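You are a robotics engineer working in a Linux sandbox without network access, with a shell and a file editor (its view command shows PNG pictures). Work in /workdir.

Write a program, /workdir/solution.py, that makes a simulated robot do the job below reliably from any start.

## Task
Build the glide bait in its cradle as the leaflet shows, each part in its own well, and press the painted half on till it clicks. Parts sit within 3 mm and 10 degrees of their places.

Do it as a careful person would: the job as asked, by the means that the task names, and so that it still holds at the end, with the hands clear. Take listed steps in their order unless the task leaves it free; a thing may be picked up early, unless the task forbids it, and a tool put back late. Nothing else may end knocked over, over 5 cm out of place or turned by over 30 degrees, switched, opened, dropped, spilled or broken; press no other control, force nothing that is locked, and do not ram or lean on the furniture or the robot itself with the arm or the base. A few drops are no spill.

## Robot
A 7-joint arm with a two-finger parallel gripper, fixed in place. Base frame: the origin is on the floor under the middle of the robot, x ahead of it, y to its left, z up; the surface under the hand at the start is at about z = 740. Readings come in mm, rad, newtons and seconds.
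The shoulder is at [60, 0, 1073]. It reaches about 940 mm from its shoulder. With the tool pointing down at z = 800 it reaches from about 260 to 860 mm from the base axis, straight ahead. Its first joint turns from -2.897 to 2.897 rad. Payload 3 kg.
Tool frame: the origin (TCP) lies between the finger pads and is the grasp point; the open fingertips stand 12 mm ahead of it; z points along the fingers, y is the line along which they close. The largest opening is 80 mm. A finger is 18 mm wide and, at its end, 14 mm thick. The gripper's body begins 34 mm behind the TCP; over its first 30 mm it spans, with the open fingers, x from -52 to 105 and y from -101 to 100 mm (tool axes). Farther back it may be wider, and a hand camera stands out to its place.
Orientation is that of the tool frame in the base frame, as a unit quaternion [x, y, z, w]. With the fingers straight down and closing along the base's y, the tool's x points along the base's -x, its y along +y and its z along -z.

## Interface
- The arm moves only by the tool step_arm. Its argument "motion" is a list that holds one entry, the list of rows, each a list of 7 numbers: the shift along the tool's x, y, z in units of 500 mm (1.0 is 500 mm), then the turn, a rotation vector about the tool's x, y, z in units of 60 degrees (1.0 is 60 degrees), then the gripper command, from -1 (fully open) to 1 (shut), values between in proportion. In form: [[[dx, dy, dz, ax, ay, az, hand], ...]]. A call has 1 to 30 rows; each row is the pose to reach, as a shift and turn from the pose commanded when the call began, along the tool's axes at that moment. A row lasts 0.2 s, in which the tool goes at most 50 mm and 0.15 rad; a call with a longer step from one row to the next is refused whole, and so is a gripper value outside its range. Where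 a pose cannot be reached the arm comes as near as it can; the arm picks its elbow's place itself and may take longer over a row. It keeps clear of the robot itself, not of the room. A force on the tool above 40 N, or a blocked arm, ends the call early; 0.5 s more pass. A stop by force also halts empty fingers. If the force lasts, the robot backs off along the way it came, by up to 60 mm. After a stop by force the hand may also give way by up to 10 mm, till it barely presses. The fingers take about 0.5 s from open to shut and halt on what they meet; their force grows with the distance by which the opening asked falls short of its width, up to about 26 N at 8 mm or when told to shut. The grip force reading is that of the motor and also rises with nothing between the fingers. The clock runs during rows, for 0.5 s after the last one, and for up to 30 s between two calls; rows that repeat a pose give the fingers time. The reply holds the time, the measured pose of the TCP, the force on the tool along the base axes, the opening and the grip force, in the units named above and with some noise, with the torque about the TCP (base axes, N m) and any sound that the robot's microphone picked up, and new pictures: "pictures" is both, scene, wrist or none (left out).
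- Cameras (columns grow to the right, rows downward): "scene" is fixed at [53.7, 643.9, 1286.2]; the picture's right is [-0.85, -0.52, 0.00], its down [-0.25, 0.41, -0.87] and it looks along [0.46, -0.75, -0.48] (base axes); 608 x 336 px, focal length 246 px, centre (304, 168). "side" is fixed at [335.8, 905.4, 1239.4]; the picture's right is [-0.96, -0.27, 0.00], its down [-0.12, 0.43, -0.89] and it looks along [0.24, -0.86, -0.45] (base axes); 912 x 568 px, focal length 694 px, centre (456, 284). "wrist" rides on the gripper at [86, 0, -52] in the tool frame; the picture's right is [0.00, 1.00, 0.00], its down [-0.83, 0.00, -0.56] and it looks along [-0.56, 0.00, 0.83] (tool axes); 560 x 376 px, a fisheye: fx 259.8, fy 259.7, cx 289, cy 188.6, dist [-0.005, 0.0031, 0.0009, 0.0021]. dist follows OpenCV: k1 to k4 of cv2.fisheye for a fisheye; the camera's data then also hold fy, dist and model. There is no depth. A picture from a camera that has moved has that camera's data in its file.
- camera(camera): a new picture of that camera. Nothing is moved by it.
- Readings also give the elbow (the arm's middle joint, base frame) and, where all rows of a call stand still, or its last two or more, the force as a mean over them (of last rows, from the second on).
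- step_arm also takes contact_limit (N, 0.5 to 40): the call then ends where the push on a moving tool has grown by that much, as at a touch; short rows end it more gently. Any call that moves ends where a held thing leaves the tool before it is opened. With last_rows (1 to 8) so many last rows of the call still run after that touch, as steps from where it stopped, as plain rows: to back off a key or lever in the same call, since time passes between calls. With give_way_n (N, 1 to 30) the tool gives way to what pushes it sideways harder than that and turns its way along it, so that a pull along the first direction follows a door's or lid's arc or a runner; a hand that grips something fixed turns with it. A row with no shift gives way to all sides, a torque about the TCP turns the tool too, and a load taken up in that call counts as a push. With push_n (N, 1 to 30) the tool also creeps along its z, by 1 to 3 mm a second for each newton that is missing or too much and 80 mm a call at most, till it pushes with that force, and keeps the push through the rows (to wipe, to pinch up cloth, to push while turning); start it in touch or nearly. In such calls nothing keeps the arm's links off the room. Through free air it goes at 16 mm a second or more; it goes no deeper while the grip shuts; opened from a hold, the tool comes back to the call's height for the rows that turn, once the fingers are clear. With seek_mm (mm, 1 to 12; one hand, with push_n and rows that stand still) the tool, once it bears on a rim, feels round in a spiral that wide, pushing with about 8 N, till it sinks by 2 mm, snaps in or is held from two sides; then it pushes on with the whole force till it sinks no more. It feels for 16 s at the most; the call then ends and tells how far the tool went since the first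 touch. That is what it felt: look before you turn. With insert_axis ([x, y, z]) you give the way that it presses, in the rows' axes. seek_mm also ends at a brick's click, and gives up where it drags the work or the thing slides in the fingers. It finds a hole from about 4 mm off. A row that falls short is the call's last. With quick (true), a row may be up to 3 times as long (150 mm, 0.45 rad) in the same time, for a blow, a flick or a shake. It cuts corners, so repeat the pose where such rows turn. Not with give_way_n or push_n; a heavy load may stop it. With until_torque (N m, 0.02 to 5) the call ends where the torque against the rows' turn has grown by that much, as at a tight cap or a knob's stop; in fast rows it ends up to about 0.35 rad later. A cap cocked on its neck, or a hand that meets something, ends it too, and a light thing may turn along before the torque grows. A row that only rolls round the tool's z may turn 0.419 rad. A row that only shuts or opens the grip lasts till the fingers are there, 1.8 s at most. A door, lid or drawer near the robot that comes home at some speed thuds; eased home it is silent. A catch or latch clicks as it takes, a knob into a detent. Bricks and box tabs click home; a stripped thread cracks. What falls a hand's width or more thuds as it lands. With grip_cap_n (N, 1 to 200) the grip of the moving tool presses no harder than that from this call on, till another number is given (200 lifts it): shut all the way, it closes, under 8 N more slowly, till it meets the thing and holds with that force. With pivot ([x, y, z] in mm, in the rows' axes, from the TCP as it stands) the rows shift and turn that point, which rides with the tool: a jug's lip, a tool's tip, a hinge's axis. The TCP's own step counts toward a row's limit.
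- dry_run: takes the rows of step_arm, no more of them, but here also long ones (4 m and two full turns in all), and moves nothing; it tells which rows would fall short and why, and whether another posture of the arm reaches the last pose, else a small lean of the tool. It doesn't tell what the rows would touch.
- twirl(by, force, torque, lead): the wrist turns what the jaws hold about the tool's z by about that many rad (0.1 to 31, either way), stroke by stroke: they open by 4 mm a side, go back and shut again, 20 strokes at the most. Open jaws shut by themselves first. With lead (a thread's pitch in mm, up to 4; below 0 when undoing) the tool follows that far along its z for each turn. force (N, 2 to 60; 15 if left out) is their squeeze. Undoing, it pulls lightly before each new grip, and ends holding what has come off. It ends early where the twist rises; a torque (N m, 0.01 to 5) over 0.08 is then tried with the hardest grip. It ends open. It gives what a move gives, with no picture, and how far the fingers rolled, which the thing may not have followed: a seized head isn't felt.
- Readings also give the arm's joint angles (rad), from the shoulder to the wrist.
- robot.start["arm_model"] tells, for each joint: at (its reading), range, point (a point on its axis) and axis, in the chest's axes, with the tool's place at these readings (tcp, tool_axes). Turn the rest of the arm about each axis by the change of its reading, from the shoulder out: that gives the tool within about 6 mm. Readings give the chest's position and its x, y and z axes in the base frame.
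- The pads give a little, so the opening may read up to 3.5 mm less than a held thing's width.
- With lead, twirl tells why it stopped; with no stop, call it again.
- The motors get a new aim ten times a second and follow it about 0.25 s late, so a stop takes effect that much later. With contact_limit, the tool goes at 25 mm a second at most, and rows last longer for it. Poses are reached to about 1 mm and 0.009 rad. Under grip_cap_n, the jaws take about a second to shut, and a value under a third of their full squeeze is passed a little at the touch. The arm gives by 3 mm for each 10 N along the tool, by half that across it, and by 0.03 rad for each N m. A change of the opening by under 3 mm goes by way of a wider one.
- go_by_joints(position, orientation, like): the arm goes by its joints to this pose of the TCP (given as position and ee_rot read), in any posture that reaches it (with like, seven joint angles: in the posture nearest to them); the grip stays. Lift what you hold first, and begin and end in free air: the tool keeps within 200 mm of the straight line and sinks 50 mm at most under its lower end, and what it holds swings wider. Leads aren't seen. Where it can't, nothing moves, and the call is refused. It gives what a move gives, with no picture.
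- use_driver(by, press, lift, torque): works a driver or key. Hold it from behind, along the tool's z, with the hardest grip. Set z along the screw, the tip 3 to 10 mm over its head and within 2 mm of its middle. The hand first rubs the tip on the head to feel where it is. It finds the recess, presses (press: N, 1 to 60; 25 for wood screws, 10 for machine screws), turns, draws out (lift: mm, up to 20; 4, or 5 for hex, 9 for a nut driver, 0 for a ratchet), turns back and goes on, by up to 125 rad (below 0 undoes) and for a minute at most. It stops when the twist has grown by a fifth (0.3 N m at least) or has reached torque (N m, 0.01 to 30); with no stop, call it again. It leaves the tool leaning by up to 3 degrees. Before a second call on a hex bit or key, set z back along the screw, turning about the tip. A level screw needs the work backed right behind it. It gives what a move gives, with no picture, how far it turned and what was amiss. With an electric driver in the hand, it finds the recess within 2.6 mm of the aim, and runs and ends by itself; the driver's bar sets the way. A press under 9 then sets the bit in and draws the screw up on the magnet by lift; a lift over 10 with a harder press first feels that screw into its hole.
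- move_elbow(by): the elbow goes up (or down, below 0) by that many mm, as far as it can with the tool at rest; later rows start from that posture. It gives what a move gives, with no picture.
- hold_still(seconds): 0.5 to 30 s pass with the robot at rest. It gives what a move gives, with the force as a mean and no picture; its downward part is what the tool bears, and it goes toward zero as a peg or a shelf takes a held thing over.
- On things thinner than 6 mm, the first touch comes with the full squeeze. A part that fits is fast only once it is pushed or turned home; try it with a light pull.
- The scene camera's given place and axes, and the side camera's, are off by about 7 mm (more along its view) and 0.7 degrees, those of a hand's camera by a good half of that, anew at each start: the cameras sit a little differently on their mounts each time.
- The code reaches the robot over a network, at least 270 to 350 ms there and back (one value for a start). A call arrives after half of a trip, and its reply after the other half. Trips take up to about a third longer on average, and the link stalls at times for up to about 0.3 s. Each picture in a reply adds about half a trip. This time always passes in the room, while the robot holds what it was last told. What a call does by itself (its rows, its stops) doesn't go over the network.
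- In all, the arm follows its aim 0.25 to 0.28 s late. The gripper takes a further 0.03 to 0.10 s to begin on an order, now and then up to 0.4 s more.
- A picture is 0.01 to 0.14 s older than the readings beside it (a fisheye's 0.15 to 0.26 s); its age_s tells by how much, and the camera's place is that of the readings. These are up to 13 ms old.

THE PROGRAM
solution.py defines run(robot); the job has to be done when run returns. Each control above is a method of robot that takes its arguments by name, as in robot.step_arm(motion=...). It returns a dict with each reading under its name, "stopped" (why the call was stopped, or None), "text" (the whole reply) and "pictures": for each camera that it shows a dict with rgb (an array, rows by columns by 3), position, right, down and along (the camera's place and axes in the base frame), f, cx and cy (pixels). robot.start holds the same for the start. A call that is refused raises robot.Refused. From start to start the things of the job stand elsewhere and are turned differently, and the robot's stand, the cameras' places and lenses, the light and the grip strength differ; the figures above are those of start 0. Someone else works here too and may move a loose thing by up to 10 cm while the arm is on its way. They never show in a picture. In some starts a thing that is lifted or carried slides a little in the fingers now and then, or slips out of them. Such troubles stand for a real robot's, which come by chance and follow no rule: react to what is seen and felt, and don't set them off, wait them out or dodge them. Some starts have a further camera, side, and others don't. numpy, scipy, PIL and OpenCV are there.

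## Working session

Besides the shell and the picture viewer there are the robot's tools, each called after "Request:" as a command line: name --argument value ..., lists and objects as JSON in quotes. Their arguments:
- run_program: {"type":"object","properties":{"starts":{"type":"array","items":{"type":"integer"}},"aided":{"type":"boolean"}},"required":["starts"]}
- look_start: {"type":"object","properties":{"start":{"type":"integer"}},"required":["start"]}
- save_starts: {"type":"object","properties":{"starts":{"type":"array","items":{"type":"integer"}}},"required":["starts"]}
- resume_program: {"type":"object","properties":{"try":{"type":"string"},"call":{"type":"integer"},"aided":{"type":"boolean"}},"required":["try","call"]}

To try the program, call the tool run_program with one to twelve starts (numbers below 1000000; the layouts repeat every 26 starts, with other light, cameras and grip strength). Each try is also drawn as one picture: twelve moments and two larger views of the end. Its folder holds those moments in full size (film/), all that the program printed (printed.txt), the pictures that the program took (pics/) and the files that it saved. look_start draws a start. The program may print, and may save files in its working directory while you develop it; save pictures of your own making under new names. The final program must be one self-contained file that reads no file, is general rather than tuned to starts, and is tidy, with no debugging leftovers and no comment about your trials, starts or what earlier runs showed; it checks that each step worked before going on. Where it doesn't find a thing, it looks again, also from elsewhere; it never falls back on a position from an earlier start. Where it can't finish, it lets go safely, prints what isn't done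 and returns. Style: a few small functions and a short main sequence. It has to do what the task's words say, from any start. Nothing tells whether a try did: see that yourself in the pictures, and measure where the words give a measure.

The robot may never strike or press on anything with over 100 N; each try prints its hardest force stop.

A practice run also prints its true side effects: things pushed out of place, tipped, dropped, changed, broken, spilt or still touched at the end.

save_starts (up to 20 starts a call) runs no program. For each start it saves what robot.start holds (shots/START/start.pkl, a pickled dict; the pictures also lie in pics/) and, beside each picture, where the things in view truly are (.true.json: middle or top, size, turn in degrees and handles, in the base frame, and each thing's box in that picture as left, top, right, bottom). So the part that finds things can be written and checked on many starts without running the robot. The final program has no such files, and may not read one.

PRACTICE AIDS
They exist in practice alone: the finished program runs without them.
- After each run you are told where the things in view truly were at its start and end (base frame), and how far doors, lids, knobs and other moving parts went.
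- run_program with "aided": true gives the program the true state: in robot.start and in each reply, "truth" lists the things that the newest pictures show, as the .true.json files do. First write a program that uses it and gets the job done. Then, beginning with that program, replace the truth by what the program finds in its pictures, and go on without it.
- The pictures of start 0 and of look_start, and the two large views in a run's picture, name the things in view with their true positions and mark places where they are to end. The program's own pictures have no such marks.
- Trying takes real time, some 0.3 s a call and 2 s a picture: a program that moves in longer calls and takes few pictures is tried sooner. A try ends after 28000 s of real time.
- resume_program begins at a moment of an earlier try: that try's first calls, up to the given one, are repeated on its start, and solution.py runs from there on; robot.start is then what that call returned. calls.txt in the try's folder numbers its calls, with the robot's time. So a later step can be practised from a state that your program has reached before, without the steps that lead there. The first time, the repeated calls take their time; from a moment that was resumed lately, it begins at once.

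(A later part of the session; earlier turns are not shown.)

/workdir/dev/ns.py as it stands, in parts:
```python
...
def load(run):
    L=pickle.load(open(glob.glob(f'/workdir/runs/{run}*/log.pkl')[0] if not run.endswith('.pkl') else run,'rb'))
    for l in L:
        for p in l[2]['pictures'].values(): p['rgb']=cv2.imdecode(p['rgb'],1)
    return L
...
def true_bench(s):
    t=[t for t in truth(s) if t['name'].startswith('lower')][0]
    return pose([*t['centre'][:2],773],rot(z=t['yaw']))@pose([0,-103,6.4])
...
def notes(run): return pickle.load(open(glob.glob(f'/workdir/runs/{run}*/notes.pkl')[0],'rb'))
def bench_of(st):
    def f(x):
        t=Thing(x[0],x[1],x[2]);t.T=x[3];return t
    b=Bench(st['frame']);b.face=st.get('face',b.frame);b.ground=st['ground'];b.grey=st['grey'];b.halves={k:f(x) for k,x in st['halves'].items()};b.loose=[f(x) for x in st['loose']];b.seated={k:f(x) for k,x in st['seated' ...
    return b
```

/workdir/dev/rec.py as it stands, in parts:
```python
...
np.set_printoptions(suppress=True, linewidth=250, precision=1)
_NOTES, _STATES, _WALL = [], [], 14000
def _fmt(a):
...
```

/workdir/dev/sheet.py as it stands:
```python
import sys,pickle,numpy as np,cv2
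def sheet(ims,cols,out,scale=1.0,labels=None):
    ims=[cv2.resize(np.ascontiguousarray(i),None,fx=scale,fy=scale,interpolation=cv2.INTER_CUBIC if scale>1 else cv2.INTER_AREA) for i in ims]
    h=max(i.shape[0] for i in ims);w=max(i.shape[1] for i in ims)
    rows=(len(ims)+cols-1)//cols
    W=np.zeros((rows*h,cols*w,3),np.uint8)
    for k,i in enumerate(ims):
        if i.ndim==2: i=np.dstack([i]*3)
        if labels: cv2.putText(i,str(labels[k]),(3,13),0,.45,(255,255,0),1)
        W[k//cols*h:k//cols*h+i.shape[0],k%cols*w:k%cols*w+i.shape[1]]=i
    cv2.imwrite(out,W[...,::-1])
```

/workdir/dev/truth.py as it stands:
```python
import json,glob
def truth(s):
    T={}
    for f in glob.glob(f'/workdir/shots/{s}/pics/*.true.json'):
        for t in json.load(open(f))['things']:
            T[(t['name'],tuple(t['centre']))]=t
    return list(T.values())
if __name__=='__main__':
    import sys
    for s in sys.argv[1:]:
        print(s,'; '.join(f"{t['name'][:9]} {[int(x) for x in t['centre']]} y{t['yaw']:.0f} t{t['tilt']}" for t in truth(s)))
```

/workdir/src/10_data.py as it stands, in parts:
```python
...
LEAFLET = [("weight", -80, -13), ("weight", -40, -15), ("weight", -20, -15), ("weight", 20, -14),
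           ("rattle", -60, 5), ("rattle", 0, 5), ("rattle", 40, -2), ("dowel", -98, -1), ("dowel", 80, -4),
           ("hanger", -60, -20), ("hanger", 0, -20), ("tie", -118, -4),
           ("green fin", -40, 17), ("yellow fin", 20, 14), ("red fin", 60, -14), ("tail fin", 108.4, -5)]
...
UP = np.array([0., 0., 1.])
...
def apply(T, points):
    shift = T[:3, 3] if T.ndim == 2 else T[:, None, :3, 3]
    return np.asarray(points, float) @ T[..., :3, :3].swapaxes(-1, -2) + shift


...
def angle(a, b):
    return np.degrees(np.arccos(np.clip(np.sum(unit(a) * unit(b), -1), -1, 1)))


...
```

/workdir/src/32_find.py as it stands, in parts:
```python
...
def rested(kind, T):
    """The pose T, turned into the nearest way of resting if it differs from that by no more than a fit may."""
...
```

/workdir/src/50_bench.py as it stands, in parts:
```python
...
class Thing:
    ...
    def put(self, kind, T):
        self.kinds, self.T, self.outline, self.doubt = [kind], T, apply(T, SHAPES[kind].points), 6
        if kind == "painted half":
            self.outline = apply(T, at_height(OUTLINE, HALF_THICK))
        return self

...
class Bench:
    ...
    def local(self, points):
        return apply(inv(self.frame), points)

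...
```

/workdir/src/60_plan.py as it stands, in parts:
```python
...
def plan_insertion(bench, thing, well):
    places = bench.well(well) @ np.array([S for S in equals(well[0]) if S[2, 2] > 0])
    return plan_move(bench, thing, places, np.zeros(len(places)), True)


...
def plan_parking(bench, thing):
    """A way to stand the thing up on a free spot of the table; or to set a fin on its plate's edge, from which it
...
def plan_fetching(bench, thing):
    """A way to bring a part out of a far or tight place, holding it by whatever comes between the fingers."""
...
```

```bash
cd /workdir && python3 dev/brief.py 026_start61:335:430 | cut -c1-400; python3 dev/brief.py 026_start74:400:660 | cut -c1-300
```

```text
== /workdir/runs/026_start61/notes.txt

346 stock
348 1.00 tail fin [31.8 69.2 -16.6] u[-0.18 0. 0.98] 0.85 |insert 1.44 12 20 lean 7.48 0 hov0.80 w11.00 ih(1.98 .46>.85) L0.9 S3.2/.76 S2.4/.87 S3.2/.84 S3.5/.84 S0.5/.72 S0.6/.74 S0.4/.71 S0.2/.64 S1.8/.75 S1.7/.69 S0.5/.66 S2.5/.92 S1.2/.69 S1.4/.57 S0.4/.54 S-0.9/.67 S1.1/.71 S1.3/.68 S-0.4/.74 S2.2/.84
387 t1308 located painted half [-2.4 196.2 -22.4] [-0. -0. -0.47] (0.84 0.49 0.88 0.62 0.55 0.52 0.65 0.48 0.83 0.51 0.49 0.46) L0.8
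398 t1348 located painted half [-2.4 190.6 -22.4] [-0. -0. -1.5] (0.81 0.48 0.87 0.57 0.56 0.55 0.70 0.50 0.83 0.53 0.46 0.47)
400 t1361 half hover [3. -1. 0.] 0.15 (0.71 685.93) w56.50 ih(-0.52 .53>.72) L5.4 ih(-0.04 .50>.73) L-0.8
414 t1395 HEARD snap
415 t1397 pressed (-15 -1 16.60) -0.29 (-4.90 -5.60 21.60) None
421 t1416 located painted half [0.45 -0.04 0.6] [-0. 0. -1.] (0.83 0.52 0.62 0.54 0.97 0.65 0.50 0.39 0.50 0.41 0.60 0.49)
== /workdir/runs/026_start74/notes.txt

400 t1547 TROUBLE yellow fin r 20: the held thing left the tool [-10.5 72.7 35.]
417 t1594 UNWOUND [0.1 -0.1 -0. 2.4 0. 0.8 0.] [0.35 -0.13 -0.18] None
424 stock
426 1.00 yellow fin [-121.1 78. -20.5] u[-0.04 -0.34 0.94] 0.85 |insert 1.81 6 14 lean 19.89 0 hov0.82 w4.90 L0.0 S1.6/.79
439 1.00 red fin [-214.2 -38.1 -21.3] u[-0.47 0.43 0.77] 0.72 |insert 4.50 6 22 lean 29.53 0 hov0.86 w4.80 L0.5 S0.3/.77
452 1.00 tail fin [-394.6 -50.2 -30.] u[-0. -0.01 1.] 0.92 |insert 2.28 12 20 lean 6 6 hov0.92 w10.70 L0.3 S0.4/.79 S1.4/.78 S0.6/.75 S0.4/.73 S0.3/.72 S1.4/.75 S0.7/.72 S0.7/.72 S1.8/.88 S0.7/.73 S0.6/.64 S0.7/.62 S0.7/.63 S1.2/.73 S1.1/.73 S0.5/.78 S-0.3/.86
479 t1810 located painted half [-81. 201.5 -23.1] [-4.9 -3.9 0.6] (0.86 0.50 0.82 0.54 0.57 0.46 0.66 0.48 0.78 0.54 0.49 0.47) L-1.0
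490 t1852 located painted half [-80.6 198. -25.4] [-4.5 -2.3 0.5] (0.83 0.51 0.74 0.59 0.49 0.46 0.57 0.48 0.77 0.55 0.45 0.34) L-0.3
501 t1893 located painted half [-80.6 198.2 -25.3] [-3.7 -2.2 0.6] (0.82 0.52 0.73 0.60 0.46 0.45 0.57 0.49 0.77 0.54 0.44 0.37) L-0.7
512 t1933 located painted half [-80.7 197.8 -25.1] [-4. -2.7 0.4] (0.83 0.50 0.73 0.58 0.46 0.44 0.56 0.50 0.76 0.56 0.44 0.39) L-0.5
523 t1972 located painted half [-80.7 197.6 -24.9] [-4.1 -2.6 0.4] (0.84 0.50 0.74 0.58 0.48 0.45 0.54 0.50 0.77 0.55 0.43 0.38) L-1.0
534 t2011 located painted half [-80.6 197.6 -24.9] [-4.4 -2.7 0.3] (0.84 0.52 0.74 0.59 0.49 0.47 0.55 0.49 0.75 0.56 0.44 0.37) L-0.7
545 t2051 located painted half [-80.7 197.9 -25.2] [-3.9 -2.5 0.4] (0.83 0.51 0.73 0.58 0.45 0.44 0.57 0.50 0.77 0.54 0.43 0.39) L-0.4
556 t2090 located painted half [-80.7 197.9 -25.3] [-4.1 -2.5 0.5] (0.83 0.51 0.73 0.59 0.48 0.45 0.56 0.49 0.77 0.55 0.43 0.37) L-0.8
562 t2112 AGAIN the painted half has not clicked home
570 t2139 UNWOUND [0. -0.1 0.1 2.4 0. 0.8 -0.] [-0.44 0.16 -0.15] None
571 t2144 located painted half [-80.7 197.6 -24.9] [-4.1 -2.9 0.2] (0.83 0.50 0.72 0.58 0.49 0.44 0.55 0.51 0.76 0.55 0.43 0.37) L1.7
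582 t2183 located painted half [-80.5 197.8 -25.2] [-4.2 -2.4 0.5] (0.84 0.54 0.74 0.59 0.47 0.44 0.56 0.50 0.77 0.55 0.45 0.38) L-0.5
593 t2223 located painted half [-80.7 197.8 -25.1] [-4. -2.3 0.5] (0.83 0.53 0.74 0.59 0.49 0.46 0.56 0.50 0.76 0.55 0.45 0.38) L-0.1
604 t2262 located painted half [-80.5 197.8 -25.4] [-4. -2.3 0.5] (0.82 0.51 0.74 0.59 0.48 0.44 0.56 0.50 0.77 0.54 0.45 0.37) L-0.2
615 t2301 located painted half [-80.8 197.4 -25.1] [-4.2 -2.6 0.4] (0.84 0.53 0.72 0.59 0.47 0.45 0.56 0.51 0.77 0.54 0.45 0.34) L-0.1
626 t2342 located painted half [-80.8 197.6 -25.1] [-4. -2.3 0.5] (0.83 0.52 0.73 0.59 0.48 0.44 0.55 0.51 0.74 0.55 0.45 0.39) L-0.6
637 t2380 located painted half [-80.7 197.4 -24.9] [-4.2 -2.5 0.4] (0.83 0.51 0.75 0.59 0.48 0.43 0.55 0.50 0.74 0.56 0.45 0.37) L0.2
648 t2420 located painted half [-80.9 197.8 -25.7] [-3.7 -2. 0.7] (0.82 0.50 0.73 0.59 0.49 0.44 0.57 0.51 0.77 0.54 0.44 0.37) L-0.4
```

```bash
cd /workdir && python3 - <<'E'
import cv2,numpy as np
ims=[cv2.imread(f'runs/026_start{s}/film.png')[600:] for s in (62,70,74,61)]
cv2.imwrite('/tmp/a.png',np.vstack(ims))
E
python3 dev/brief.py 026_start74:0:60 | cut -c1-200 | head -14; grep -E "pull|lowered" runs/026_start74/notes.txt | tail -32 | head -6 | cut -c1-200;  sed -n '/^38[0-9] /,$p' runs/026_start61/notes.txt | grep -v -E " off | seat " | cut -c1-200
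```

```text
== /workdir/runs/026_start74/notes.txt

9 t40 located lower half [-1.4 102.9 -6.] [-0.12 -0.01 0.03] (0.98 0.24)
15 t73 located cradle [-0.94 0.38 -0.45] [-1.4 0.2 -0.] (0.95 0.55)
17 t78 half hover [-0.22 0.05 0.01] -0.01 (0.97 1702.60) w56.80 L0.3
28 t108 located lower half [-0.09 0.14 0.43] [0.15 0.04 0.08] (0.99 0.28)
34 t138 located painted half [-83.4 202. -22.4] [-0. -0. 1.7] (0.46 0.40 0.81 0.56 0.52 0.50 0.66 0.45 0.77 0.43 0.41 0.39)
42 t170 UNWOUND [0.1 -0.1 0. 2.4 0. 0.8 -0.] [0.21 -0.03 0.34] None
57 stock
59 0.66 weight [212.1 123.5 -20.9] u[0. 0.01 1.] 0.77 |insert 0.41 12 20 lean 0 0
479 t1810 pull [-56.3 -51.9 -47.5 -43.1 -38.7 -34.3 -29.9 -25.5 -21.1 -16.7 -12.3  -7.9]
483 t1830 lowered [ 0.8  -0.06 -0.98] (-0.50 -0.30 0.10) False
490 t1852 pull [-50.  -45.6 -41.2 -36.8 -32.4 -28.  -23.6 -19.2 -14.8 -10.4  -6.   -1.6]
494 t1872 lowered [ 0.8   0.03 -0.28] (0.00 -0.20 0.40) False
501 t1893 pull [-46.3 -41.9 -37.5 -33.1 -28.7 -24.3 -19.9 -15.5 -11.1  -6.7  -2.3   2.1]
505 t1912 lowered [ 0.56 -0.46 -0.67] (0.80 0.30 0.30) False
381 t1276 face [-1.7 -0.2  0.1] -1.08 (0.96 922.08)
387 t1308 located painted half [ -2.4 196.2 -22.4] [-0.   -0.   -0.47] (0.84 0.49 0.88 0.62 0.55 0.52 0.65 0.48 0.83 0.51 0.49 0.46)
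387 t1308 pull [-17.4 -13.   -8.6  -4.2   0.2   4.6   9.   13.4  17.8  22.2  26.6  26.9]
391 t1327 lowered [0.4 1.3 0.8] (0.00 -0.10 1.00) False
398 t1348 located painted half [ -2.4 190.6 -22.4] [-0.  -0.  -1.5] (0.81 0.48 0.87 0.57 0.56 0.55 0.70 0.50 0.83 0.53 0.46 0.47)
398 t1348 pull [-4.5 -0.1  4.3  8.7 13.1 17.5 21.9 26.3 26.9 26.9 26.9 26.9]
400 t1361 half hover [ 3. -1.  0.] 0.15 (0.71 685.93)
401 t1364 approach False [0.69 0.34 0.65] (-0.60 -0.90 -0.10)
402 t1366 closed 56.50 58 (0.80 -1.00 -0.10)
404 t1372 in hand -0.52 0.53 0.72 56.50
406 t1376 lowered [ 0.2 -0.   5.4] (-0.90 0.60 -0.70) True
407 t1378 in hand -0.04 0.50 0.73 56.50
409 t1382 lowered [ 0.1  -0.73 -0.77] (0.00 1.00 -0.90) False
414 t1395 HEARD snap
415 t1397 pressed (-15 -1 16.60) -0.29 (-4.90 -5.60 21.60) None
421 t1416 located painted half [ 0.45 -0.04  0.6 ] [-0.  0. -1.] (0.83 0.52 0.62 0.54 0.97 0.65 0.50 0.39 0.50 0.41 0.60 0.49)
```

View /tmp/a.png

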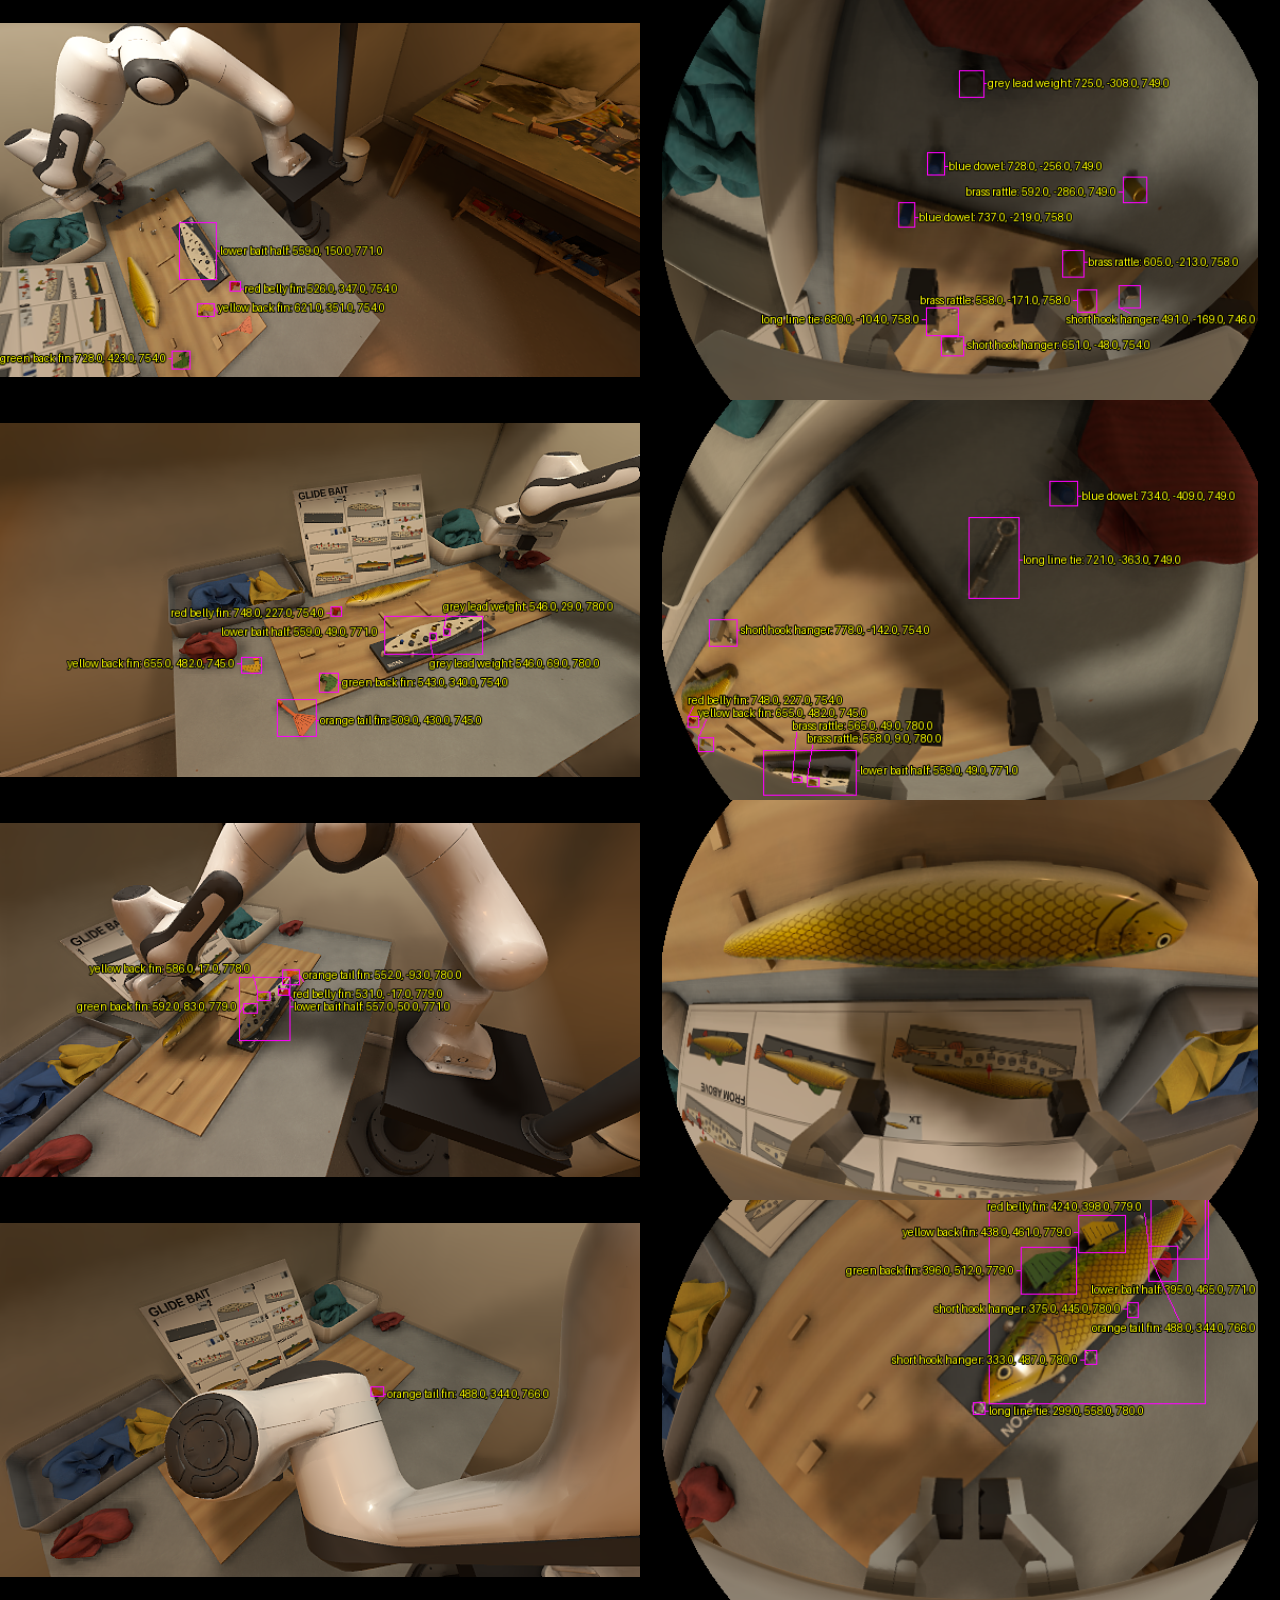

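```bash
cd /workdir && sed -i 's/\[\], \[\], 14000/[], [], 4000/' dev/rec.py && grep -n -E "TROUBLE|plan \(weight 20|give|AGAIN" runs/026_start64/notes.txt | cut -c1-170 | head -40; python3 dev/brief.py 026_start64:95:200 | cut -c1-170
```

```text
121:96 t345 plan (weight 20 -14) park 6.92 None 18.00 lean 23.20 23.20 grip [-12.7  -4.4  15.9]
126:101 t368 TROUBLE weight the fingers did not close on it as planned [233.5 237.3 -13.8]
158:132 t500 give 24
159:132 t500 TROUBLE weight the fingers have no room [182.1 211.4  39.2]
169:142 t553 give 24
170:142 t553 TROUBLE weight the fingers have no room [186.1 216.3  36.9]
192:161 t737 give 24
193:161 t737 TROUBLE weight the fingers have no room [189.  250.   19.5]
246:209 t1049 give 24
247:209 t1049 TROUBLE weight the fingers have no room [183.5 210.5  37.2]
363:309 t1715 give 24
364:309 t1715 TROUBLE weight the fingers have no room [-96.9  50.6  31.6]
579:470 t3144 give 24
580:470 t3144 TROUBLE weight the fingers have no room [188.2 240.7  21.6]
727:592 t4167 plan (weight 20 -14) insert 0.76 12 20.00 lean 13.65 5.00 grip [-1.3  0.  14.3]
732:597 t4184 TROUBLE weight the fingers did not close on it as planned [-81.1  -7.6  22.5]
954:768 t5669 give 24
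955:768 t5669 TROUBLE weight the fingers have no room [113.5  53.   32.8]
== /workdir/runs/026_start64/notes.txt

96 0.52 weight [235.5 249.9 -29.8] u[0.01 0.01 1.] 0.79 |park 6.92 None 18 lean 23.20 23.20 hov0.67 w0.20
101 t368 TROUBLE weight the fingers did not close on it as planned [233.5 237.3 -13.8]
106 3 weight [269.5 240.8 -37.] u[0.91 -0.03 -0.41] 0.38
107 3 weight [284.1 236.8 -37.] u[0.68 -0.72 -0.13] 0.47
108 3 weight [277.8 237.8 -33.9] u[0.6 0.8 -0.06] 0.35
129 stock
132 0.56 weight [254.7 285.5 -30.] u[0.04 -0. 1.] 0.70
132 t500 give 24
132 t500 TROUBLE weight the fingers have no room [182.1 211.4 39.2]
137 0.56 weight [254.8 285.5 -30.1] u[0.04 -0.03 1.] 0.75
139 0.35 hanger [312.3 79.4 -21.2] u[0.01 0.41 0.91] 0.72
142 0.56 weight [254.3 285.5 -29.5] u[0.03 -0.02 1.] 0.83
142 t553 give 24
142 t553 TROUBLE weight the fingers have no room [186.1 216.3 36.9]
147 0.56 weight [254.8 285.5 -30.2] u[0.03 -0.02 1.] 0.74
149 0.31 tie [317.7 123.8 -20.8] u[0.02 0.01 1.] 0.68
151 0.27 tie [376. 59.6 -35.4] u[-0.07 -0.01 1.] 0.48
153 0.27 hanger [368. 86.5 -22.1] u[0. 0.75 0.67] 0.84
156 0.26 tie [-231.8 307.4 -30.2] u[-0.05 0.13 0.99] 0.36
157 0.26 tie [-238.3 281.8 -37.7] u[0.03 -0.45 0.89] 0.39
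158 0.26 tie [-239.8 284. -41.] u[-0.05 -0.45 0.89] 0.41
161 0.56 weight [254.8 285.5 -30.2] u[0.03 -0.03 1.] 0.77
161 t737 give 24
161 t737 TROUBLE weight the fingers have no room [189. 250. 19.5]
166 0.56 weight [254.4 285.3 -29.4] u[0.03 -0.02 1.] 0.79
187 stock
190 0.37 tie [-452.8 149.3 -23.9] u[0.25 -0.13 0.96] 0.33
193 0.36 hanger [312. 79. -20.6] u[0. 0.4 0.92] 0.75
195 0.35 tie [317.9 123.6 -20.7] u[0.01 0. 1.] 0.72
197 0.33 tie [371.4 94.4 -36.2] u[-0.02 0.99 -0.17] 0.48
199 0.33 hanger [368. 86.6 -22.3] u[0.01 0.75 0.66] 0.84
```

```bash
cd /workdir && grep -E "spot|AGAIN|located (lower|cradle)" runs/026_start65/notes.txt | cut -c1-140; grep -E "see .* tie \[ *3[0-9][0-9]\.[0-9]* +-[0-9]|plan \(tie" runs/026_start65/notes.txt | cut -c1-170; grep stock runs/026_start65/notes.txt | grep -o -E "\([a-z]+ 3[0-4][0-9] -[4-9][0-9] [0-9.]+\)"; echo; grep -h "spot" runs/026*/notes.txt | awk '{print $4, $NF}' | sort | awk '{a[$1]=a[$1]" "$2} END{for(k in a)print k,a[k]}'; sed -n '480,500p' runs/026_start74/calls.txt; for r in runs/02[346]*; do echo -n "$r: "; grep -E "seat tail|half hover|lowered|snap" $r/notes.txt | awk '/seat tail/{on=1; printf "%s:%s ", $2,$(NF-1)} /half hover/{if(on){h=1; printf "| %s hov %s%s ",$2,$5,$6}} /lowered/{if(h){s=$0; gsub(/.*lowered \[/,"",s); gsub(/\].*/,"",s); split(s,a," "); printf "L%s ",a[3]}}'; echo; done
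```

```text
0 t0 spot first [  717.4 -1218.7   763. ] -78.00 0.48
1 t7 spot first [553.1  -4.3 763. ] -87.00 0.50
2 t15 spot first [ -36.4 -187.9  763. ] 177.00 0.39
4 t26 spot first [211.5 -99.7 763. ] -90.00 0.42
4 t26 AGAIN the cradle is not to be seen
6 t33 spot first [  717.4 -1218.7   763. ] -78.00 0.48
7 t40 spot first [553.2  -7.3 763. ] -87.00 0.57
8 t48 spot lower half [660.7   2.7 773. ] -90.00 0.70
16 t81 located lower half [ -1.1 109.   -6.3] [-0.  0. -3.] (0.99 0.27)
18 t91 spot cradle [555.5  -0.3 763. ] -90.00 0.54
19 t98 spot cradle [556.   -1.3 763. ] -90.00 0.70
22 t113 located cradle [-6.   6.4 -1.1] [-1.4  0.2 -3.1] (0.95 0.56)
37 t158 located lower half [-0.13  0.07  0.78] [-0.   -0.01 -0.09] (0.99 0.31)
38 t164 spot painted half [762.9   2.5 763. ] -90.00 0.67
500 t3251 AGAIN no tie is to be found
281 t958 see (weight hanger tie) 0.38 tie [332.8 -48.6 -30.1] up [ 0.13 -0.17  0.98] 0.48 [ 0.1 -0.2]
282 t974 see (weight hanger tie) 0.38 tie [332.9 -48.1 -31.1] up [ 0.14 -0.15  0.98] 0.42 [ 0.1 -0.2]
312 t1201 see (weight hanger tie) 0.36 tie [329.7 -50.6 -26.2] up [ 0.34  0.87 -0.37] 0.54 [ 0.2 -0.2]
329 t1454 see (weight hanger tie) 0.15 tie [326.3 -49.  -32.9] up [0.14 0.1  0.98] 0.46 [ 0.1 -0.2]
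367 t1642 see (weight hanger tie) 0.25 tie [330.6 -50.6 -28.1] up [-0.    1.    0.09] 0.57 [ 0.1 -0.2]
369 t1688 see (weight hanger tie) 0.25 tie [370.8 -42.1 -32.6] up [-0.08  1.   -0.04] 0.42 [ 0.1 -0.1]
375 t1748 see (weight hanger tie) 0.17 tie [323.9 -48.6 -28.1] up [ 0.21 -0.08  0.97] 0.55 [ 0.2 -0.3]
376 t1760 see (weight hanger tie) 0.17 tie [324.8 -49.  -26.2] up [ 0.27 -0.06  0.96] 0.52 [ 0.2 -0.2]
377 t1792 see (weight hanger tie) 0.17 tie [327.4 -49.  -27.7] up [0.24 0.01 0.97] 0.48 [ 0.2 -0.3]
526 t3350 see (weight hanger tie) 0.39 tie [329.5 -49.3 -25.3] up [0.33 0.11 0.94] 0.47 [ 0.1 -0.2]
527 t3383 see (weight hanger tie) 0.39 tie [332.4 -48.8 -29.9] up [0.2  0.03 0.98] 0.47 [ 0.1 -0.3]
537 t3522 see (weight hanger tie) 0.15 tie [327.3 -48.2 -27.6] up [0.22 0.04 0.97] 0.60 [ 0.1 -0.2]
538 t3533 see (weight hanger tie) 0.15 tie [327.2 -48.2 -28.1] up [0.21 0.01 0.98] 0.50 [ 0.1 -0.1]
580 t3805 see (weight hanger tie) 0.33 tie [329.4 -49.3 -24.9] up [0.34 0.11 0.93] 0.55 [ 0.2 -0.2]
582 t3850 see (weight hanger tie) 0.33 tie [325.9 -48.7 -27.5] up [ 0.27 -0.01  0.96] 0.52 [ 0.2 -0.2]
582 t3850 plan (tie -118 -4) insert 2.37 6 14.00 lean 15.00 0.00 grip [ 0.   0.  14.4]
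(wei 328 -47 0.38)
(wei 328 -47 0.36)
(wei 326 -77 0.17)
(wei 329 -47 0.37)
(wei 328 -47 0.39)
(wei 326 -77 0.18)
(wei 329 -48 0.33)

first  0.39 0.42 0.48 0.48 0.50 0.57 0.60 0.65 0.65 0.65 0.67 0.69 0.69 0.72 0.77 0.85 0.85
cradle  0.48 0.50 0.50 0.51 0.51 0.51 0.53 0.53 0.54 0.54 0.54 0.61 0.70 0.71 0.72 0.72 0.73 0.74 0.74 0.75 0.75 0.76 0.76
lower  0.50 0.65 0.69 0.70 0.70 0.71 0.71 0.71 0.71 0.72 0.74 0.77 0.82
painted  0.59 0.60 0.62 0.62 0.64 0.64 0.65 0.65 0.66 0.66 0.66 0.67
480 1820.3 s step_arm
481 1825.4 s step_arm
482 1827.0 s step_arm
483 1830.1 s step_arm
484 1832.0 s step_arm
485 1833.9 s step_arm
486 1836.6 s step_arm
487 1840.9 s step_arm
488 1845.3 s step_arm
489 1848.8 s step_arm
490 1852.0 s step_arm
491 1861.2 s step_arm
492 1866.4 s step_arm
493 1868.5 s step_arm
494 1871.6 s step_arm
495 1873.0 s step_arm
496 1874.9 s step_arm
497 1877.6 s step_arm
498 1881.8 s step_arm
499 1886.2 s step_arm
500 1889.4 s step_arm
runs/023_start29: t1654:0.38 t1685:0.16 | t1761 hov [1. | t1803 hov [2. L4.7 L0.03 
runs/023_start31: t960:1.65 t986:2.07 | t1058 hov [-0.35-0.46 L0.44 
runs/023_start33: t1353:6.94 t1380:3.94 t1407:2.83 t1433:1.91 t1459:2.31 | t1537 hov [2. L4.1 L-0.4 
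runs/023_start34: t1141:1.83 t1161:1.29 | t1202 hov [2.7 L-0.16 
runs/023_start42: t1281:2.34 t1312:1.70 | t1384 hov [0.58 L0.05 
runs/023_start50: 
runs/024_start14: 
runs/024_start24: t2579:0.97 t2594:0.72 | t2637 hov [0.25 L-0.36 
runs/026_start61: t1227:3.20 t1253:2.40 t1276:2.22 | t1361 hov [3. L5.4 L-0.77 
runs/026_start62: 
runs/026_start64: 
runs/026_start65: t4061:-0.27 t4081:0.92 | t4122 hov [1.3 L-0.4 
runs/026_start66: t1146:0.91 t1181:0.33 | t1268 hov [2.4 L4.9 L5. L5.1 L5. L-0.63 
runs/026_start67: t986:1.57 t1014:1.32 | t1101 hov [0.05 L-0.2 
runs/026_start69: t997:4.80 t1024:2.78 t1051:0.25 t1079:-0.15 | t1122 hov [2.3 L2. 
runs/026_start70: 
runs/026_start71: t1271:4.84 t1297:2.07 t1313:2.40 | t1399 hov [-0.29-0.49 L-0.33 
runs/026_start72: t974:7.07 t1001:0.69 t1046:0.12 | t1129 hov [1.8 L0.06 
runs/026_start73: t1738:2.31 t1771:2.52 | t1812 hov [1.4 L0.96 
runs/026_start74: t1760:0.43 t1775:-0.32 
```

```bash
cd /workdir && python3 - <<'E'
import cv2,numpy as np
f=cv2.imread('runs/026_start74/film.png');g=cv2.imread('runs/026_start64/film.png')
a=cv2.resize(f[610:810,660:1260],None,fx=2,fy=2,interpolation=cv2.INTER_CUBIC)
b=cv2.resize(f[680:880,80:330],None,fx=2.4,fy=2.4,interpolation=cv2.INTER_CUBIC)
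s=cv2.imread('shots/12/pics/000_side.png');print(s.shape)
import json
t=json.load(open('shots/12/pics/000_side.true.json'))
print([ (x['name'],x.get('centre'),x.get('box')) for x in (t if isinstance(t,list) else t['things']) if 'weight' in x['name']])
w=[x for x in (t if isinstance(t,list) else t['things']) if 'weight' in x['name'] and x['centre'][0]>770]
if w:
    l,tp,r,bt=w[0]['box'];cx,cy=(l+r)//2,(tp+bt)//2
    c=cv2.resize(s[max(cy-60,0):cy+60,max(cx-75,0):cx+75],(600,480),interpolation=cv2.INTER_CUBIC)
else: c=cv2.resize(s,(600,480))
cv2.imwrite('/tmp/a.png',np.vstack([a,np.hstack([b,c])]))
E
python3 - <<'E'
exec(open('/workdir/dev/ns.py').read())
for s in range(26):
    B=true_bench(s) if s!=1 else true_bench(4)
    print(s,[(t['name'].split()[0][:3],*apply(inv(B),t['centre'])[:2].round().astype(int).tolist(),int(t['tilt'])) for t in truth(s) if apply(inv(B),t['centre'])[1]>225 or apply(inv(B),t['centre'])[0]>440 and apply(inv(B),t['centre'])[1]>110 or -58<apply(inv(B),t['centre'])[1]<-40 and 5<t['tilt']<85])
E
```

```text
(568, 912, 3)
[('grey lead weight', [692.0, 182.0, 758.0], [563, 278, 569, 288]), ('grey lead weight', [775.0, 443.0, 749.0], [434, 279, 440, 289]), ('grey lead weight', [597.0, 283.0, 758.0], [531, 295, 538, 305]), ('grey lead weight', [627.0, 375.0, 758.0], [482, 293, 488, 304])]
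0 [('blu', 200, 242, 0), ('sho', 234, 238, 48)]
1 [('gre', 233, 277, 0)]
2 []
3 [('bra', -34, 245, 0)]
4 [('bra', 216, 226, 0)]
5 [('sho', 463, 218, 0)]
6 [('sho', 271, -49, 48), ('lon', 198, 247, 90)]
7 [('yel', -196, 234, 37)]
8 []
9 []
10 [('gre', 131, 243, 0), ('gre', 457, 167, 0)]
11 [('gre', 173, 253, 90)]
12 [('gre', 234, 254, 0)]
13 [('bra', 455, 165, 0)]
14 [('blu', 446, 208, 0), ('sho', 226, 228, 25)]
15 [('gre', 342, 228, 0)]
16 []
17 []
18 [('blu', 458, 176, 0)]
19 []
20 [('bra', 441, 203, 0)]
21 [('gre', 441, 126, 0), ('blu', 241, 259, 0)]
22 [('gre', 348, 229, 0), ('red', -219, -48, 42)]
23 []
24 [('bra', 235, 270, 0), ('gre', -204, -50, 31)]
25 [('bra', 200, 226, 0), ('bra', 231, 242, 0)]
```

View /tmp/a.png

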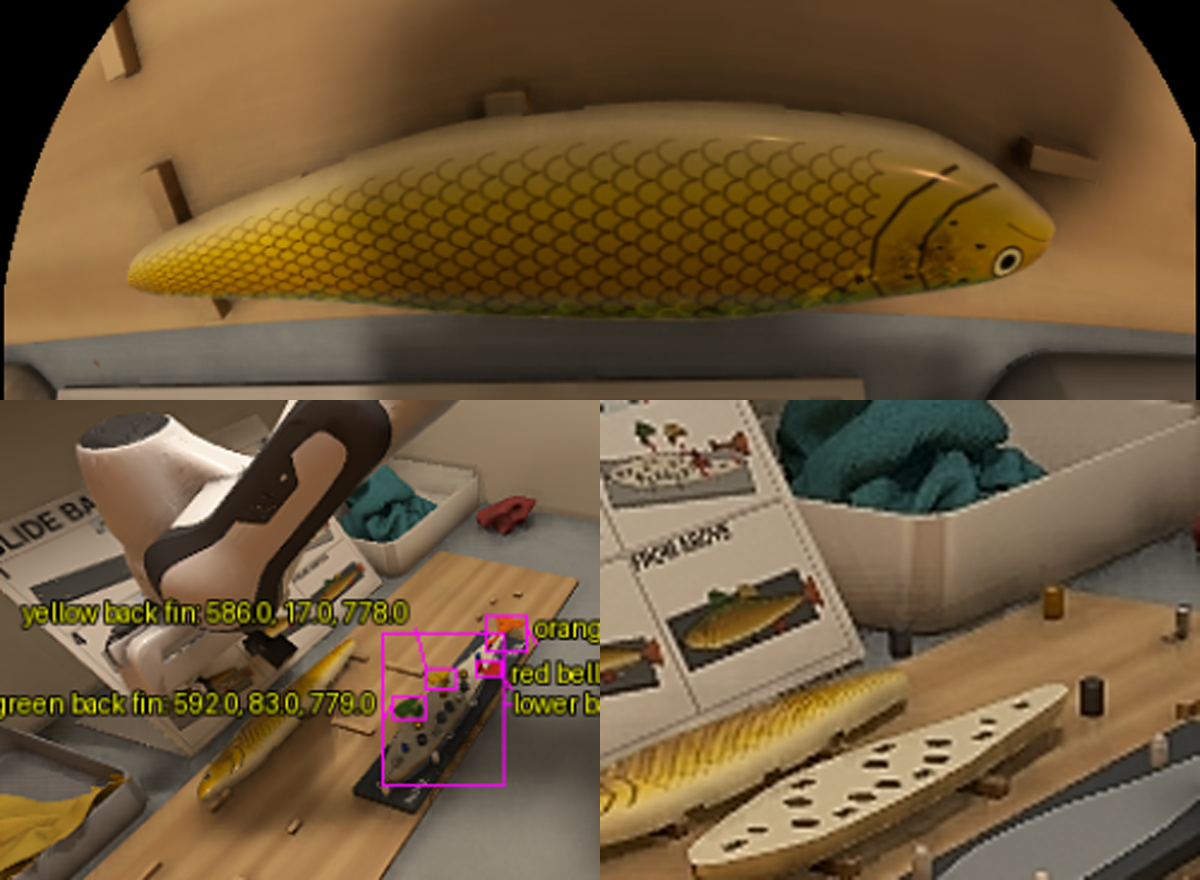

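```bash
cd /workdir && grep -E "located (lower|cradle)" runs/026_start64/notes.txt | cut -c1-120; grep -E "TROUBLE|SHORT|give|plan \((tie|tail)" runs/026_start73/notes.txt runs/026_start69/notes.txt | cut -c1-190;  grep -E "see.* tie \[" runs/026_start73/notes.txt | head -8 | cut -c1-150; cat > /tmp/p64.py <<'E'
exec(open('/workdir/dev/ns.py').read())
N,S=notes('026_start64');st=S[3];b=bench_of(st)
T=[n[3]['T'] for n in N if n[0]==96 and n[2]=='see'][0]
th=min(b.loose,key=lambda t:norm(t.middle-T[:3,3]));th.put('weight',rested('weight',T))
print([(t.kinds[0],b.local(t.middle).round(),round(float(t.weight),2)) for t in b.loose if norm(t.middle-T[:3,3])<170])
w=LEAFLET[3]
def show(n,p): print(n,p and (round(p.cost,1),p.width,p.opening,round(angle(p.pick[:3,2],-UP)),apply(inv(p.pick),th.T[:3,3]).round(1)))
for loose in (b.loose,[th]):
  b.loose=loose
  for b.give in (0,8,16):
    print('give',b.give);show('ins',plan_insertion(b,th,w));show('park',plan_parking(b,th));show('fetch',plan_fetching(b,th))
print([t for t in truth(13) if 'tie' in t['name']])
E
python3 /tmp/p64.py
```

```text
10 t46 located lower half [-0.6 -2.8 -6. ] [ 0.09 -0.02 -0.04] (0.98 0.23)
16 t78 located cradle [  -0.4 -105.3   -1.1] [-1.1 -0.2  0.1] (0.97 0.50)
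29 t112 located lower half [ 0.22 -0.08  0.9 ] [-0.02 -0.03  0.26] (0.98 0.28)
runs/026_start73/notes.txt:160 t551 give 8
runs/026_start73/notes.txt:226 t751 give 24
runs/026_start73/notes.txt:226 t751 TROUBLE tie the fingers have no room [-181.7  185.9   37.9]
runs/026_start73/notes.txt:254 t941 plan (tie -118 -4) park 0.42 12 20.00 lean 0.00 0.00 grip [ 0.   0.  14.4]
runs/026_start73/notes.txt:260 t969 TROUBLE tie stopped in row 21: the held thing left the tool; the commanded pose is now the measured one [  91.5 -162.1   -5.2]
runs/026_start73/notes.txt:293 t1219 plan (tie -118 -4) insert 0.69 6 14.00 lean 15.00 0.00 grip [ 0.   0.  14.4]
runs/026_start73/notes.txt:399 t1693 plan (tail fin 108.40 -5) insert 3.61 12 20.00 lean 15.61 0.00 grip [ 0.   0.  15.4]
runs/026_start69/notes.txt:215 t689 plan (tie -118 -4) park 3.47 12 20.00 lean 24.00 24.00 grip [-0.  -6.3 14.1]
runs/026_start69/notes.txt:228 t730 plan (tie -118 -4) insert 0.78 6 14.00 lean 0.00 0.00 grip [ 0.   0.  14.4]
runs/026_start69/notes.txt:280 t883 plan (tail fin 108.40 -5) park 8.41 None 26.00 lean 42.00 42.00 grip [33.1  0.5 11.2]
runs/026_start69/notes.txt:287 t906 SHORT [ -60.6 -171.7  119.7] [ -59.1 -171.    -6.9]
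runs/026_start69/notes.txt:288 t907 SHORT [ -60.2 -170.6  112.9] [ -59.1 -171.    -6.9]
runs/026_start69/notes.txt:289 t909 SHORT [ -59.5 -169.7  108.8] [ -59.1 -171.    -6.9]
runs/026_start69/notes.txt:289 t909 TROUBLE tail fin the arm fell short [ -59.5 -169.7  108.8]
runs/026_start69/notes.txt:300 t952 plan (tail fin 108.40 -5) insert 1.86 12 20.00 lean 7.48 0.00 grip [ 0.   0.  15.4]
225 t744 see (weight hanger tie) 0.35 tie [-240.8  277.3  -44.7] up [ 0.2  -0.39  0.9 ] 0.48 [0. 0.]
226 t751 see (weight hanger tie) 0.35 tie [-239.7  299.   -43.2] up [0.05 0.43 0.9 ] 0.52 [-0. -0.]
230 t795 see (tie) 0.35 tie [-245.4  268.2  -43.9] up [-0.15  0.92 -0.36] 0.47 [ 0. -0.]
231 t803 see (tie) 0.35 tie [-242.1  293.9  -38.7] up [0.15 0.78 0.61] 0.49 [0. 0.]
232 t835 see (tie) 0.35 tie [-241.9  294.8  -38.3] up [0.13 0.8  0.58] 0.49 [0. 0.]
254 t941 see (weight hanger tie) 0.33 tie [318.4 147.4 -20.9] up [-0.01 -0.01  1.  ] 0.65 [ 0.2 -0.5]
293 t1219 see (weight hanger tie) 0.29 tie [  90.8 -163.6  -28.7] up [ 0.25 -0.01  0.97] 0.76 [ 0.  -0.1]
[('weight', array([292., 119., -21.]), 0.16), ('weight', array([318., 126., -21.]), 0.31), ('rattle', array([145., 198., -21.]), 0.07), ('rattle', array([317., 206., -21.]), 0.69), ('rattle', array([102., 209., -21.]), 0.04), ('weight', array([266., 246., -30.]), 0.23), ('weight', array([235., 250., -30.]), 0.52), ('weight', array([219., 268., -30.]), 0.19), ('weight', array([253., 300., -30.]), 0.06), ('weight', array([225., 307., -30.]), 0.06)]
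give 0
ins None
park None
fetch (np.float64(6.9), None, np.float64(18.0), 23, array([-7. ,  1.5, 19.5]))
give 8
ins None
park None
fetch (np.float64(6.9), None, np.float64(18.0), 23, array([-7. ,  1.5, 19.5]))
give 16
ins None
park (np.float64(8.8), np.int64(12), np.float64(20.0), 45, array([-4. ,  0. , 14.4]))
fetch (np.float64(5.7), None, np.float64(18.0), 34, array([ 0. , -1.4, 18.9]))
give 0
ins (np.float64(5.8), np.int64(12), np.float64(20.0), 30, array([-2. , -0. , 15.4]))
park (np.float64(3.2), np.int64(12), np.float64(20.0), 30, array([-2. ,  0. , 14.4]))
fetch (np.float64(4.1), None, np.float64(18.0), 32, array([ 0. ,  0. , 13.3]))
give 8
ins (np.float64(3.6), np.int64(12), np.float64(20.0), 25, array([ 0. ,  0. , 14.4]))
park (np.float64(2.0), np.int64(12), np.float64(20.0), 25, array([ 0. ,  0. , 13.4]))
fetch (np.float64(2.9), None, np.float64(18.0), 20, array([ 0. , -0. , 16.7]))
give 16
ins (np.float64(2.8), np.int64(12), np.float64(20.0), 15, array([ 0. , -0. , 14.4]))
park (np.float64(1.7), np.int64(12), np.float64(20.0), 20, array([-2. , -0. , 13.4]))
fetch (np.float64(2.8), None, np.float64(18.0), 20, array([ 0. , -0. , 16.7]))
[{'name': 'long line tie', 'centre': [493.0, -328.0, 751.0], 'size': [44.0, 10.0, 18.0], 'yaw': -2.0, 'tilt': 27, 'foot_top_z': [733.0, 769.0], 'box': [529, 216, 541, 230]}]
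```

Request:
save_starts --starts '[65,39,91,40,41,43,44,45,46,47,48,49]'

```text
shots/65: start.pkl, pics/000_scene.true.json, pics/000_wrist.true.json, pics/000_side.true.json
shots/39: start.pkl, pics/000_scene.true.json, pics/000_wrist.true.json, pics/000_side.true.json
shots/91: start.pkl, pics/000_scene.true.json, pics/000_wrist.true.json, pics/000_side.true.json
shots/40: start.pkl, pics/000_scene.true.json, pics/000_wrist.true.json, pics/000_side.true.json
shots/41: start.pkl, pics/000_scene.true.json, pics/000_wrist.true.json, pics/000_side.true.json
shots/43: start.pkl, pics/000_scene.true.json, pics/000_wrist.true.json, pics/000_side.true.json
shots/44: start.pkl, pics/000_scene.true.json, pics/000_wrist.true.json, pics/000_side.true.json
shots/45: start.pkl, pics/000_scene.true.json, pics/000_wrist.true.json, pics/000_side.true.json
shots/46: start.pkl, pics/000_scene.true.json, pics/000_wrist.true.json, pics/000_side.true.json
shots/47: start.pkl, pics/000_scene.true.json, pics/000_wrist.true.json, pics/000_side.true.json
shots/48: start.pkl, pics/000_scene.true.json, pics/000_wrist.true.json, pics/000_side.true.json
shots/49: start.pkl, pics/000_scene.true.json, pics/000_wrist.true.json, pics/000_side.true.json
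```

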